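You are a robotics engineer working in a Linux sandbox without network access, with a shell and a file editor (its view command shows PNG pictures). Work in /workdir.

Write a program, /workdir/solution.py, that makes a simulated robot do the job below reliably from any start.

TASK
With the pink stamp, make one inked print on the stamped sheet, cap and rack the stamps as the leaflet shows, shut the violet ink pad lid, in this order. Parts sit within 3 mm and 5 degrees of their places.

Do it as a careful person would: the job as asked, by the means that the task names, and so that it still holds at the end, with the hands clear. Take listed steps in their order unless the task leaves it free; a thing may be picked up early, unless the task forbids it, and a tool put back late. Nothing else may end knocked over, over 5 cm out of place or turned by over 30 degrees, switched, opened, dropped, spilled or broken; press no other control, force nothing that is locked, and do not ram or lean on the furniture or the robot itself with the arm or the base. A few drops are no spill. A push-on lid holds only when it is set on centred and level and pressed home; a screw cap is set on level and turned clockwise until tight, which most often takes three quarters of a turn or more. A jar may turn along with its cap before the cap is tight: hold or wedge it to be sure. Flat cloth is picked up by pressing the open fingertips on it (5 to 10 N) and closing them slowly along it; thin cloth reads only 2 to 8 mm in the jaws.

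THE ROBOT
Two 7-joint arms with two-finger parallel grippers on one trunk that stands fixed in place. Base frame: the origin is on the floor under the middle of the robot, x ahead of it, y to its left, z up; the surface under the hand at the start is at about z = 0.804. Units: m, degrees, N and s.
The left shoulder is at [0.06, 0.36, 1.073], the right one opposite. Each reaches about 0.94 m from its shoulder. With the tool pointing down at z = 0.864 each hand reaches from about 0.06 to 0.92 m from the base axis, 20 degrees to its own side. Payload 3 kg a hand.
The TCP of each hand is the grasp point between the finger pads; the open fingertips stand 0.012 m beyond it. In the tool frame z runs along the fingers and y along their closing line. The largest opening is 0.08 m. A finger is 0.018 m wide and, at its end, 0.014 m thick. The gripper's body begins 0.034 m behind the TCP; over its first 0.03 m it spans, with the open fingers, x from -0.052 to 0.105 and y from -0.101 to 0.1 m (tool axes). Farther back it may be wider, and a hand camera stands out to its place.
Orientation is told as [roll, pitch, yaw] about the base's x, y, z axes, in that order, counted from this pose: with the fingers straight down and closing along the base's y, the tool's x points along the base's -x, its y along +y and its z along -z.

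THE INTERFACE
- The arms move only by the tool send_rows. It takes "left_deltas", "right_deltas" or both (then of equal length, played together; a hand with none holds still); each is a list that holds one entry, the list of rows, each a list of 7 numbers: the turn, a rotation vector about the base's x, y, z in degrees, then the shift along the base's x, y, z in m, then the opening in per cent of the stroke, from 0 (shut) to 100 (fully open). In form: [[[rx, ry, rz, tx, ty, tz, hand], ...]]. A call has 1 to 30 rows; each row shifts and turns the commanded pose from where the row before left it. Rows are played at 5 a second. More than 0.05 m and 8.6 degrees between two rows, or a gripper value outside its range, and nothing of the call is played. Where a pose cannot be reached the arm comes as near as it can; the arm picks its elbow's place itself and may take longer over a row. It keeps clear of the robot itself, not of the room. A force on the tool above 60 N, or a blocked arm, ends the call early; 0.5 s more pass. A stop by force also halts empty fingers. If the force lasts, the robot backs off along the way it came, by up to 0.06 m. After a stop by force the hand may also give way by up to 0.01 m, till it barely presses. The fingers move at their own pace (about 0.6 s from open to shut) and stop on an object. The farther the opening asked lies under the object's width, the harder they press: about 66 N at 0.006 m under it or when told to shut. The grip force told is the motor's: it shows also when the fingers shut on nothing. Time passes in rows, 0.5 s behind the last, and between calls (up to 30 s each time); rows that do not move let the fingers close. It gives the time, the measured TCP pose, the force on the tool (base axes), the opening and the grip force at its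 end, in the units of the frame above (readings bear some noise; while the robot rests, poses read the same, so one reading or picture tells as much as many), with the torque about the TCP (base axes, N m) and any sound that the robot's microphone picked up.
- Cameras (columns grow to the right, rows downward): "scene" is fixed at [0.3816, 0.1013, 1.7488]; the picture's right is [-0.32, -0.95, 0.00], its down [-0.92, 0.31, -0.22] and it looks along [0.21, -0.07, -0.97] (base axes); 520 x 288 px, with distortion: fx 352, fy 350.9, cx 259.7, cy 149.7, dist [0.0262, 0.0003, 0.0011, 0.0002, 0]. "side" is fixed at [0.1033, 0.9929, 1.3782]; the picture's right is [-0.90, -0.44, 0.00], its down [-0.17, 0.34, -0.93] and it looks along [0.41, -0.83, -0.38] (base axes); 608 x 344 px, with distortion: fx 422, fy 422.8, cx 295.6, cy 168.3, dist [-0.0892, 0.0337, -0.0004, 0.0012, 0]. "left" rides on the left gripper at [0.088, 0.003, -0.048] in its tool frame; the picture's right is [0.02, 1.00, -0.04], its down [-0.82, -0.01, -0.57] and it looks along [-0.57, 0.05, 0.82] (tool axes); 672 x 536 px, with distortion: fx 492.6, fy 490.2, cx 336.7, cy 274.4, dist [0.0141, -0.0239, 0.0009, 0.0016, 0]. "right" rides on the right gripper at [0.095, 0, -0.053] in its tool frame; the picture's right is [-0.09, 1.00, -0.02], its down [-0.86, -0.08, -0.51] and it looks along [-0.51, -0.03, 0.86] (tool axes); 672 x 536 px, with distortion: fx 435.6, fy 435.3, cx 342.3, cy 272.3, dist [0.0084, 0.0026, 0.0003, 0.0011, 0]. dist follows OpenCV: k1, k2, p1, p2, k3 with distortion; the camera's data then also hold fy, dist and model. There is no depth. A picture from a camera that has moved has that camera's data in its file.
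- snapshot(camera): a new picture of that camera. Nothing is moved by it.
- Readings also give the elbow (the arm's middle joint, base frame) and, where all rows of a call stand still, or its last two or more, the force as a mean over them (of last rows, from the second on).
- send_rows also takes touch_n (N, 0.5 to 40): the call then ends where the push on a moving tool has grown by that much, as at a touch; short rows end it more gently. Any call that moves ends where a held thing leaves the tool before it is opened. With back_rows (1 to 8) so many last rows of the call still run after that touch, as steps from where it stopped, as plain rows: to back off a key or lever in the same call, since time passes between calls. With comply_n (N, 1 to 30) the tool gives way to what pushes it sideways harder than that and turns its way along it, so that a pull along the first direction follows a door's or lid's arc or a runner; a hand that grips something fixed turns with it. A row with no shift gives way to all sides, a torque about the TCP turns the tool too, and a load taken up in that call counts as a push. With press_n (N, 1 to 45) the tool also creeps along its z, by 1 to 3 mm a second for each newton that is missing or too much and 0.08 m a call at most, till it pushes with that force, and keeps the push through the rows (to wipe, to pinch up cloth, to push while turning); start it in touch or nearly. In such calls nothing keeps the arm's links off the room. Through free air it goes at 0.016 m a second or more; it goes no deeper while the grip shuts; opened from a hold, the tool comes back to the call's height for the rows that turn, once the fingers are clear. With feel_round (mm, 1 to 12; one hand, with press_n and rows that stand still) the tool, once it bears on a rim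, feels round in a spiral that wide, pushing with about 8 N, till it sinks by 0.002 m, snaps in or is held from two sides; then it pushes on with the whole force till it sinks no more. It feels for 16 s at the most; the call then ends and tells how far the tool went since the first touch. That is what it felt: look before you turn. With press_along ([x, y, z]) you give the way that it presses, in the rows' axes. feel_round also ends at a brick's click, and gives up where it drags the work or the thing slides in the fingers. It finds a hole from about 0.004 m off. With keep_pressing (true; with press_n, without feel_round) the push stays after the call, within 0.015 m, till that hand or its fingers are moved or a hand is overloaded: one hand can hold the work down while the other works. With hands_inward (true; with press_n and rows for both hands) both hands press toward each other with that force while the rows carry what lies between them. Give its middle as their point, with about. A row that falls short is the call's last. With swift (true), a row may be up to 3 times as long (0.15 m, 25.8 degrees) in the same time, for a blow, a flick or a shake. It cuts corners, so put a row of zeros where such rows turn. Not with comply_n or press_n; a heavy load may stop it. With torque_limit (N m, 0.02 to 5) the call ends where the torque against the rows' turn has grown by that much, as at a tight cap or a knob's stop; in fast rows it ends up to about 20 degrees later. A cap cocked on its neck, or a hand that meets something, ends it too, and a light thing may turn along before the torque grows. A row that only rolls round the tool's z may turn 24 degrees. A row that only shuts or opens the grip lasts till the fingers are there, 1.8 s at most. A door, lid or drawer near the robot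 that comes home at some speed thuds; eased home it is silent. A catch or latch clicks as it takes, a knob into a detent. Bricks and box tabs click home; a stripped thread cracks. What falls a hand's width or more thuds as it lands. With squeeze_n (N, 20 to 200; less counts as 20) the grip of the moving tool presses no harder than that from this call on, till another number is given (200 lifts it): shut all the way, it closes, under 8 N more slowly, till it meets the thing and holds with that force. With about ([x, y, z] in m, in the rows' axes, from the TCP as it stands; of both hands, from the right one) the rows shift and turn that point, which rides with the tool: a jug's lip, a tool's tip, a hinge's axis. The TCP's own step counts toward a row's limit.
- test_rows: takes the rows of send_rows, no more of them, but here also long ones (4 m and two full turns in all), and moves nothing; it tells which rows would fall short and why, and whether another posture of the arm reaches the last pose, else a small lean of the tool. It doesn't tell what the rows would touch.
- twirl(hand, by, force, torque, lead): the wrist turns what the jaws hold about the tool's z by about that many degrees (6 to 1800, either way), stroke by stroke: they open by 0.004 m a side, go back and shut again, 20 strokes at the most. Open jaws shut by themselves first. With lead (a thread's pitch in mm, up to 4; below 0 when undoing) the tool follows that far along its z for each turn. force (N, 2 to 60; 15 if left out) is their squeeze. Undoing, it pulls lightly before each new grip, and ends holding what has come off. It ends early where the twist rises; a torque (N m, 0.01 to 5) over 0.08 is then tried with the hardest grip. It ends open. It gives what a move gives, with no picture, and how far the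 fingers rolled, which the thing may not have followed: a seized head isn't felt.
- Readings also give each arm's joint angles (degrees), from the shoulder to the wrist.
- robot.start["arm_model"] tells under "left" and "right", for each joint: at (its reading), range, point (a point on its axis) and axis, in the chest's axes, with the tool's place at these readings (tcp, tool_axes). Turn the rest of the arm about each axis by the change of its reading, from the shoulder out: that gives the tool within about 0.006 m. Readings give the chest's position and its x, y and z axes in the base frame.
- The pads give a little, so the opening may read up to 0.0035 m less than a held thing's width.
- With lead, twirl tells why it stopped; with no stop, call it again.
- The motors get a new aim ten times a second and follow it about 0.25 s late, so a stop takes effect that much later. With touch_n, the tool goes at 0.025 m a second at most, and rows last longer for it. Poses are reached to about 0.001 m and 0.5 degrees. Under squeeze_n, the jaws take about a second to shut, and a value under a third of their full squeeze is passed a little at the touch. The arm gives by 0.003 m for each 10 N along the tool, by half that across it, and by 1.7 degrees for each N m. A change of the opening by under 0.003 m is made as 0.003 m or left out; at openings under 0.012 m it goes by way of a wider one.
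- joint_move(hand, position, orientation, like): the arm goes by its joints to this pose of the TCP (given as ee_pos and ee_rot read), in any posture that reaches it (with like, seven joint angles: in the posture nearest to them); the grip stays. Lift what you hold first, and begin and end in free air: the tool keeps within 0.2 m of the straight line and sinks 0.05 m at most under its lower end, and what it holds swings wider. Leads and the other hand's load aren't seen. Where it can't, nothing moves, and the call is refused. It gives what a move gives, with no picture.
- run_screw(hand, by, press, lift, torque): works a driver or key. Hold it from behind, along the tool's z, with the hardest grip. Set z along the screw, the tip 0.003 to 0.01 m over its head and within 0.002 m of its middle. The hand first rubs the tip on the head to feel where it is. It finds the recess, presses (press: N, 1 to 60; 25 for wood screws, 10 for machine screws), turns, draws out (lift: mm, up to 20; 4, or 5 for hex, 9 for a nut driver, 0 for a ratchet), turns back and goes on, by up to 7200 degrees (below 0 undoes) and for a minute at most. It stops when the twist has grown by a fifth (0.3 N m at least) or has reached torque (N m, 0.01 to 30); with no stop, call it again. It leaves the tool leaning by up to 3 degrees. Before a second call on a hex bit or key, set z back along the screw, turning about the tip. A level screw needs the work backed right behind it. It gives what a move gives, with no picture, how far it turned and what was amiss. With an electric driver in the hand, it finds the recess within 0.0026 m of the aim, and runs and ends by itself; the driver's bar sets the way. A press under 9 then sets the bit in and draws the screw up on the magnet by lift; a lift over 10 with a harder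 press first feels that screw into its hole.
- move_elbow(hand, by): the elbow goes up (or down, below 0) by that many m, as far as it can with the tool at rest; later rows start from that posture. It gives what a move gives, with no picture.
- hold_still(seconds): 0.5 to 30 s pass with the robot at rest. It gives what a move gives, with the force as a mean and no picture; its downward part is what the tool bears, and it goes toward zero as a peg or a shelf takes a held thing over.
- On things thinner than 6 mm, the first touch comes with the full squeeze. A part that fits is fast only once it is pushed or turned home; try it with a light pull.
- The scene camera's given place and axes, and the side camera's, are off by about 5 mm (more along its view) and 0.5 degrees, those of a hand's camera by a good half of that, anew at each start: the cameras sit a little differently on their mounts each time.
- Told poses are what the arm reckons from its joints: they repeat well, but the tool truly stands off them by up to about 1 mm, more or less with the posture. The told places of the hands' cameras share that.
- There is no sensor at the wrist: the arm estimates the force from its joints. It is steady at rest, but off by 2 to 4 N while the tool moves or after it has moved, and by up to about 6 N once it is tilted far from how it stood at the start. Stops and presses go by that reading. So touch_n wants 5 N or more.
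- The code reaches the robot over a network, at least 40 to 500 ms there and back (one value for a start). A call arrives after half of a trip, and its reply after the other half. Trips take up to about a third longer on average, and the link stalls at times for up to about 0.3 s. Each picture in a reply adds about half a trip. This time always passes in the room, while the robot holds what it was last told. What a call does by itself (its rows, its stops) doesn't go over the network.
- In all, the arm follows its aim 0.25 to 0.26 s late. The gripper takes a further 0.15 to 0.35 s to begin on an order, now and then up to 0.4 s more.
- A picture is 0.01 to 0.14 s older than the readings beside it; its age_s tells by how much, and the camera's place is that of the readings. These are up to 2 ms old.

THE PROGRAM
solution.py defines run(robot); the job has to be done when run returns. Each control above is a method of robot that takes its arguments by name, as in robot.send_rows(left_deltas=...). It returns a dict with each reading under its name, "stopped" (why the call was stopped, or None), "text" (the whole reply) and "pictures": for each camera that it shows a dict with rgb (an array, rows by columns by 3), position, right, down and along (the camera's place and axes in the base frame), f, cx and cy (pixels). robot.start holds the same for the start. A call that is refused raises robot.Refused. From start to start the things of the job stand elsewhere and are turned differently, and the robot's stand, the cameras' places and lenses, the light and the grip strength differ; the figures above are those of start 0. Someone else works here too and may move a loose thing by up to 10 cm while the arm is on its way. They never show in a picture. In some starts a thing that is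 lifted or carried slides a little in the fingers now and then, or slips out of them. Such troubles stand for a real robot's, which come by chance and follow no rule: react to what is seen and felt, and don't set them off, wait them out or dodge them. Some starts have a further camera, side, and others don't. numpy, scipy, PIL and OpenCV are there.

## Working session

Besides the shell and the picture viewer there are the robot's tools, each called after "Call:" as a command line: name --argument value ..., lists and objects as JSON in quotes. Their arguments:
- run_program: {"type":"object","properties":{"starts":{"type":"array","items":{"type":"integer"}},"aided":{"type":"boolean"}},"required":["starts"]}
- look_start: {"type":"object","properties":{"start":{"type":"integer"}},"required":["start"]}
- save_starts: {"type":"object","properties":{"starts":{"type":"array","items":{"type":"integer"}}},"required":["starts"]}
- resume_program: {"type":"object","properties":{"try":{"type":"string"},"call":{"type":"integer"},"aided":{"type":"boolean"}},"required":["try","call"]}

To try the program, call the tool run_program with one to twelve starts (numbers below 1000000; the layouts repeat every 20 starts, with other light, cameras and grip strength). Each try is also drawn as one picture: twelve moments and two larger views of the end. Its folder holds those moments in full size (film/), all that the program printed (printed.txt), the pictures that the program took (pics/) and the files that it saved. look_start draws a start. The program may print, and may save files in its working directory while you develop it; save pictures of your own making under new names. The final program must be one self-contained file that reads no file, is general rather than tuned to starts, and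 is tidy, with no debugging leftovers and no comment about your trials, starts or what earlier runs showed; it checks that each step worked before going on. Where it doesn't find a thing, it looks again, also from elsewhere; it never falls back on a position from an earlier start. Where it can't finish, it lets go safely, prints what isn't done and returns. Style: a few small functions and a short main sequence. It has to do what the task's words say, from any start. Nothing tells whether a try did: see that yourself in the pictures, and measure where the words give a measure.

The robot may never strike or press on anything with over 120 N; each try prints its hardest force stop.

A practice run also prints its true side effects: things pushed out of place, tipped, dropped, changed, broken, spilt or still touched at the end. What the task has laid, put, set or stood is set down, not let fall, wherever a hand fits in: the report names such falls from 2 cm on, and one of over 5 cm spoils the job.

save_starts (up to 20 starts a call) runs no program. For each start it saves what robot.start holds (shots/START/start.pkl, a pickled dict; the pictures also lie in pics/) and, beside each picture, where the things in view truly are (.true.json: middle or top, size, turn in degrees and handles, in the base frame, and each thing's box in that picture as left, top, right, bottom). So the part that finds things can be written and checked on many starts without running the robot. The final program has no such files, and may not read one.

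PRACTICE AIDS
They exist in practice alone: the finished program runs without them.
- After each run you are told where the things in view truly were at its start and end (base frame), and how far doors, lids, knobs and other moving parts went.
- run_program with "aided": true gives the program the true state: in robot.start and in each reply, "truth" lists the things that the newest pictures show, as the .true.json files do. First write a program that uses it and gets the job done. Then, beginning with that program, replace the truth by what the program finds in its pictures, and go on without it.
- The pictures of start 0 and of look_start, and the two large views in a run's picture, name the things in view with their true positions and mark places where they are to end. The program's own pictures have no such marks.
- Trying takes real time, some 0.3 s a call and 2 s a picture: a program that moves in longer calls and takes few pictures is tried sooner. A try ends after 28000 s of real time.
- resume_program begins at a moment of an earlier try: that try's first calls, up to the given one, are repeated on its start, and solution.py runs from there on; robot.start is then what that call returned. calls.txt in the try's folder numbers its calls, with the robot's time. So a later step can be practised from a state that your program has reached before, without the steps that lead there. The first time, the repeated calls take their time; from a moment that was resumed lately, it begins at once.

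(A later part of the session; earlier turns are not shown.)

View /workdir/v/leaf046.png

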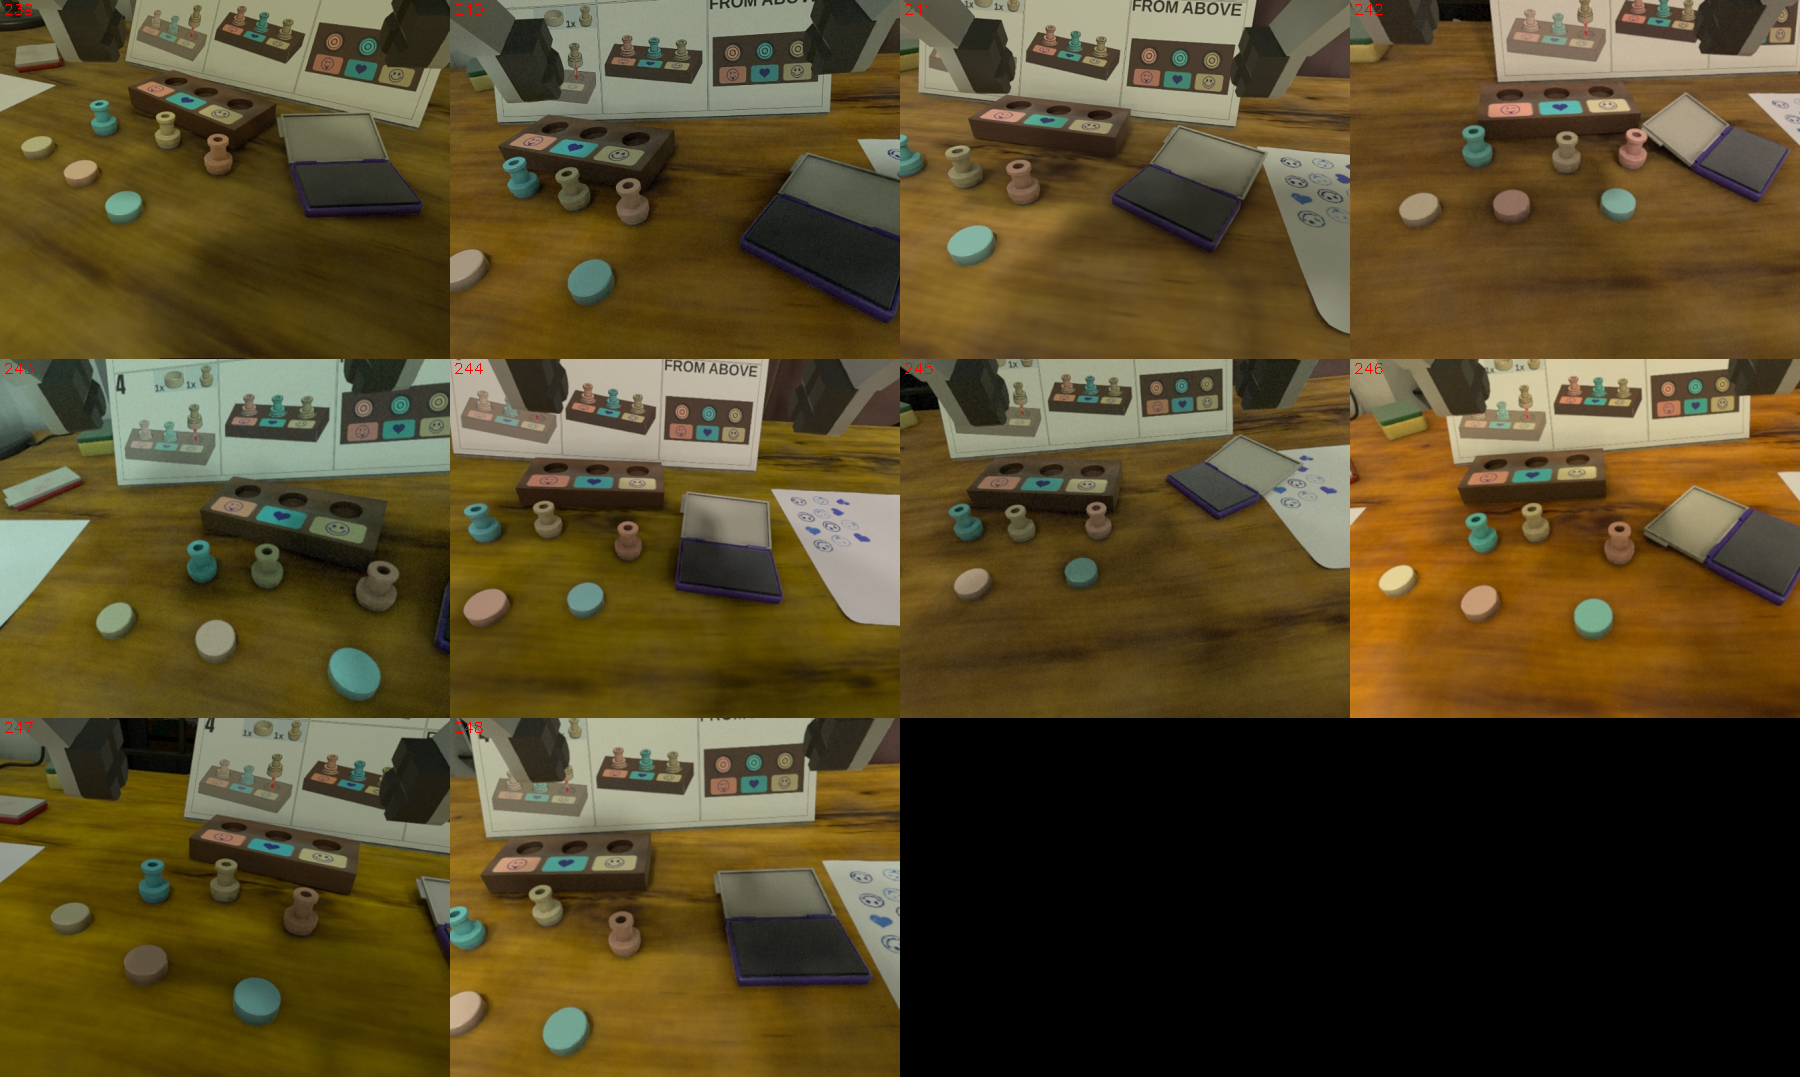

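View /workdir/v/r247.png

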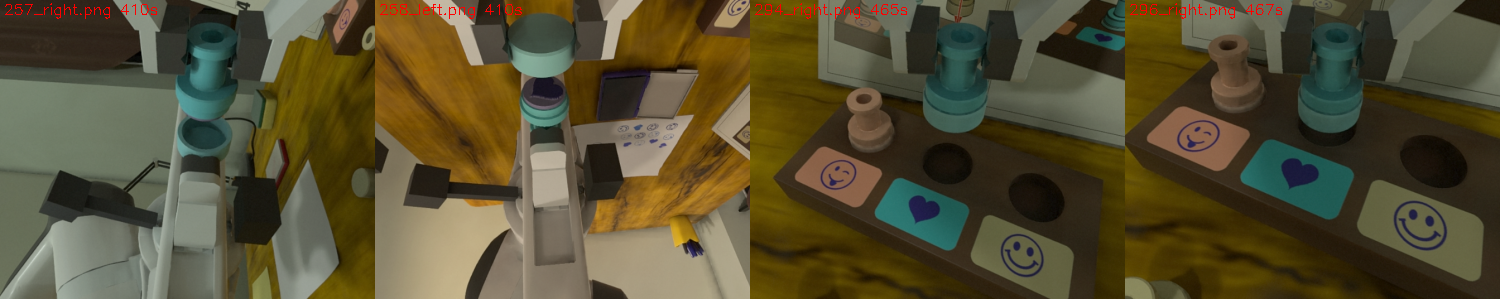

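```bash
cd /workdir && python - <<'E'
import glob,cv2,numpy as np
def show(f,size=(450,359)):
    im=cv2.imread(f)[::-1,::-1];im=(255*(im/255.)**.75).astype(np.uint8);im=cv2.resize(im,size,interpolation=cv2.INTER_AREA);cv2.putText(im,f.split('/')[-1],(3,14),0,.5,(0,0,255));return im
F=[f for f in sorted(glob.glob('runs/046_start247/pics/*.png')) if int(f.split('/')[-1][:3])>300][:8]
ims=[show(f) for f in F]
cv2.imwrite('v/r247.png',np.vstack([np.hstack(ims[:4]),np.hstack(ims[4:])]))
E
cmp solution.py runs/046_start247/solution.py && echo same; grep -n "#" solution.py | grep -v -- "-----" | cut -c1-150; grep -n "print(" solution.py
```

```text
same
19:NOMINAL_TOP = 0.80                          # rough table height, only to aim the first pictures
20:DESK = ((0.22, -0.70), (1.00, 0.65))        # the searched area: lowest and highest x, y
96:    for row in range(0, len(plan) - 60, 180):   # overlapping strips keep SIFT's pyramids small
308:SURE = 0.53                                 # edge support from which a part counts as seen
310:HUES = {"pink": (-22, 30), "cream": (-72, 19), "teal": (180, 30), "violet": (80, 45)}   # middle, half width
422:    on_labels = covers(desk.stand, (-70, -32), (70, 5), pose[0])     # their pictures give edges of their own
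454:            continue                            # a stamp's foot looks much like a cap
528:            likely = desk.pad[1].apply(Y) if desk.pad else 0.1 * X      # as before, or away from the user
602:TIP = 12.3 * MM                             # fingertips beyond the TCP
604:GENTLE, FIRM = 30, 200                      # limits of the squeeze for carrying and for pressing home
606:UPRIGHT_REACH, LEANING_REACH = 0.775, 0.82  # from the shoulder, with the tool upright and leaning out
607:TIPPING_YAW = 65                            # toward a hand's own side, where its wrist can swing widest
608:POSTURE = [-15, 10, 15, 130, 0, 40, 0]      # joint angles with the elbow up and a little outward
641:        self.load = self.hold = None            # (shape, colour), and its pose in the hand's axes
789:            if (pose[1] * self.load_pose[1].inv()).magnitude() < np.radians(6.5):     # too little to tell
812:        if shape is not CAP and self.holds_straight:        # wipe the knob out of the fingertips' grooves
824:        self.top, self.headroom = NOMINAL_TOP, 62 * MM      # the latter clears the racked stamps
826:        self.tries, self.heard = 0, ""          # of the step in hand
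828:        self.bare = np.zeros(3)                 # where a part was last put down
829:        self.parts = {}                         # (shape, colour): pose when last seen
848:# x, y to the hand's own side, distance, pitch, yaw toward the hand's own side
1162:    dab(hand, desk.blank, min(12 + 4 * desk.tries, 20))     # a harder press turns a tilted stamp flat
1185:        view = hand.gauge()                     # resting on the rim: both are at one height, which fixes the depth
1382:    offset = min(192 - angle, 66)               # from the lid's turn to the hand's lean
1426:    desk.headroom = 82 * MM                     # clears the raised lid
1132:def shows_print(hand):
1148:def make_print(desk):
1150:    if desk.sheet_touched and shows_print(hand):
1163:    if not shows_print(hand):
1467:            print(troubles[-1])
1480:        print("not done:", step.__name__, *arguments)
```

View /workdir/v/r247.png

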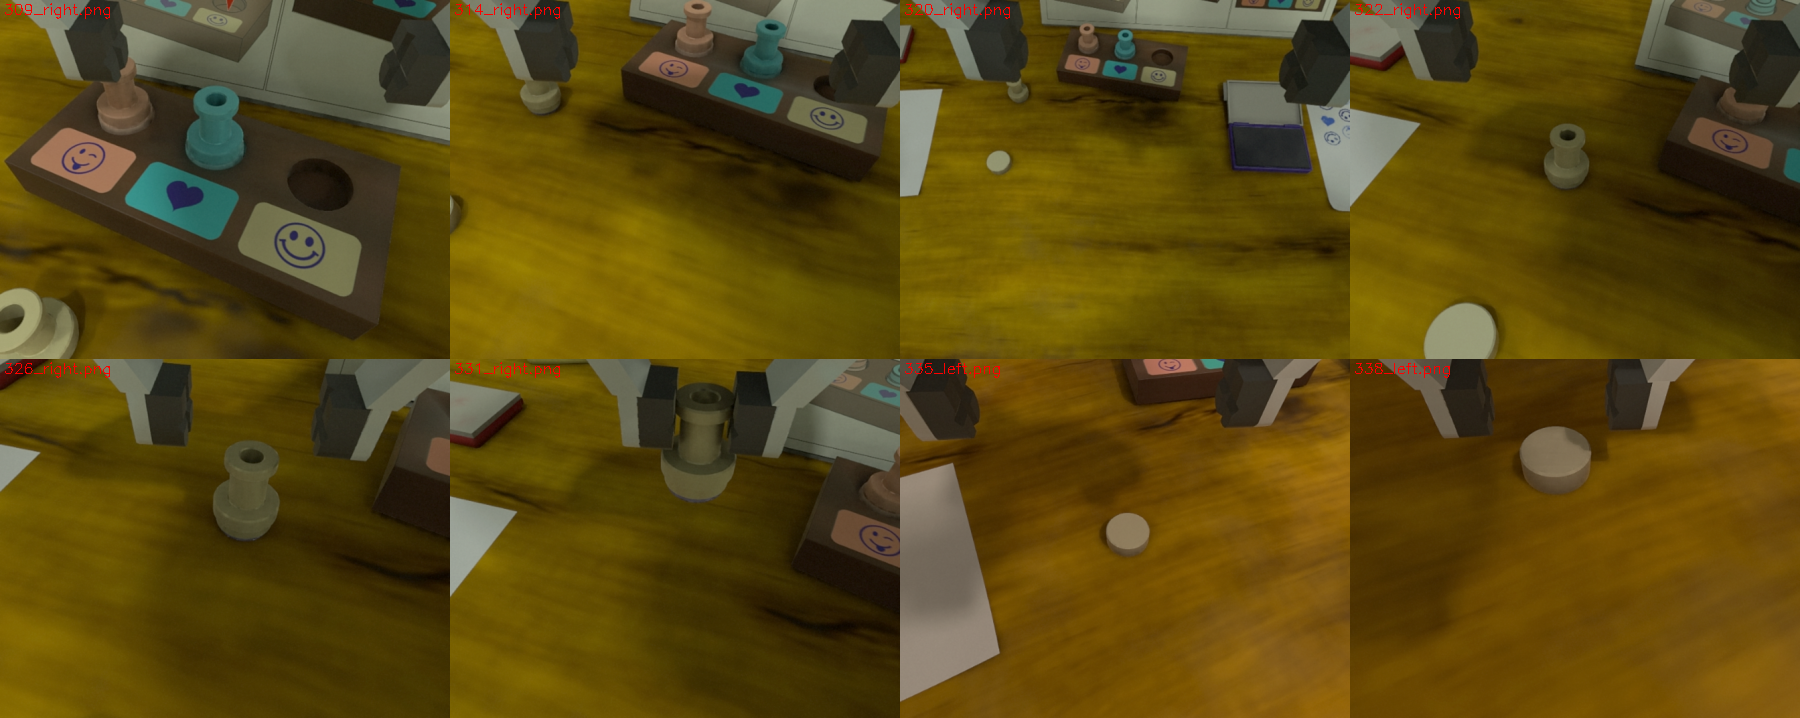

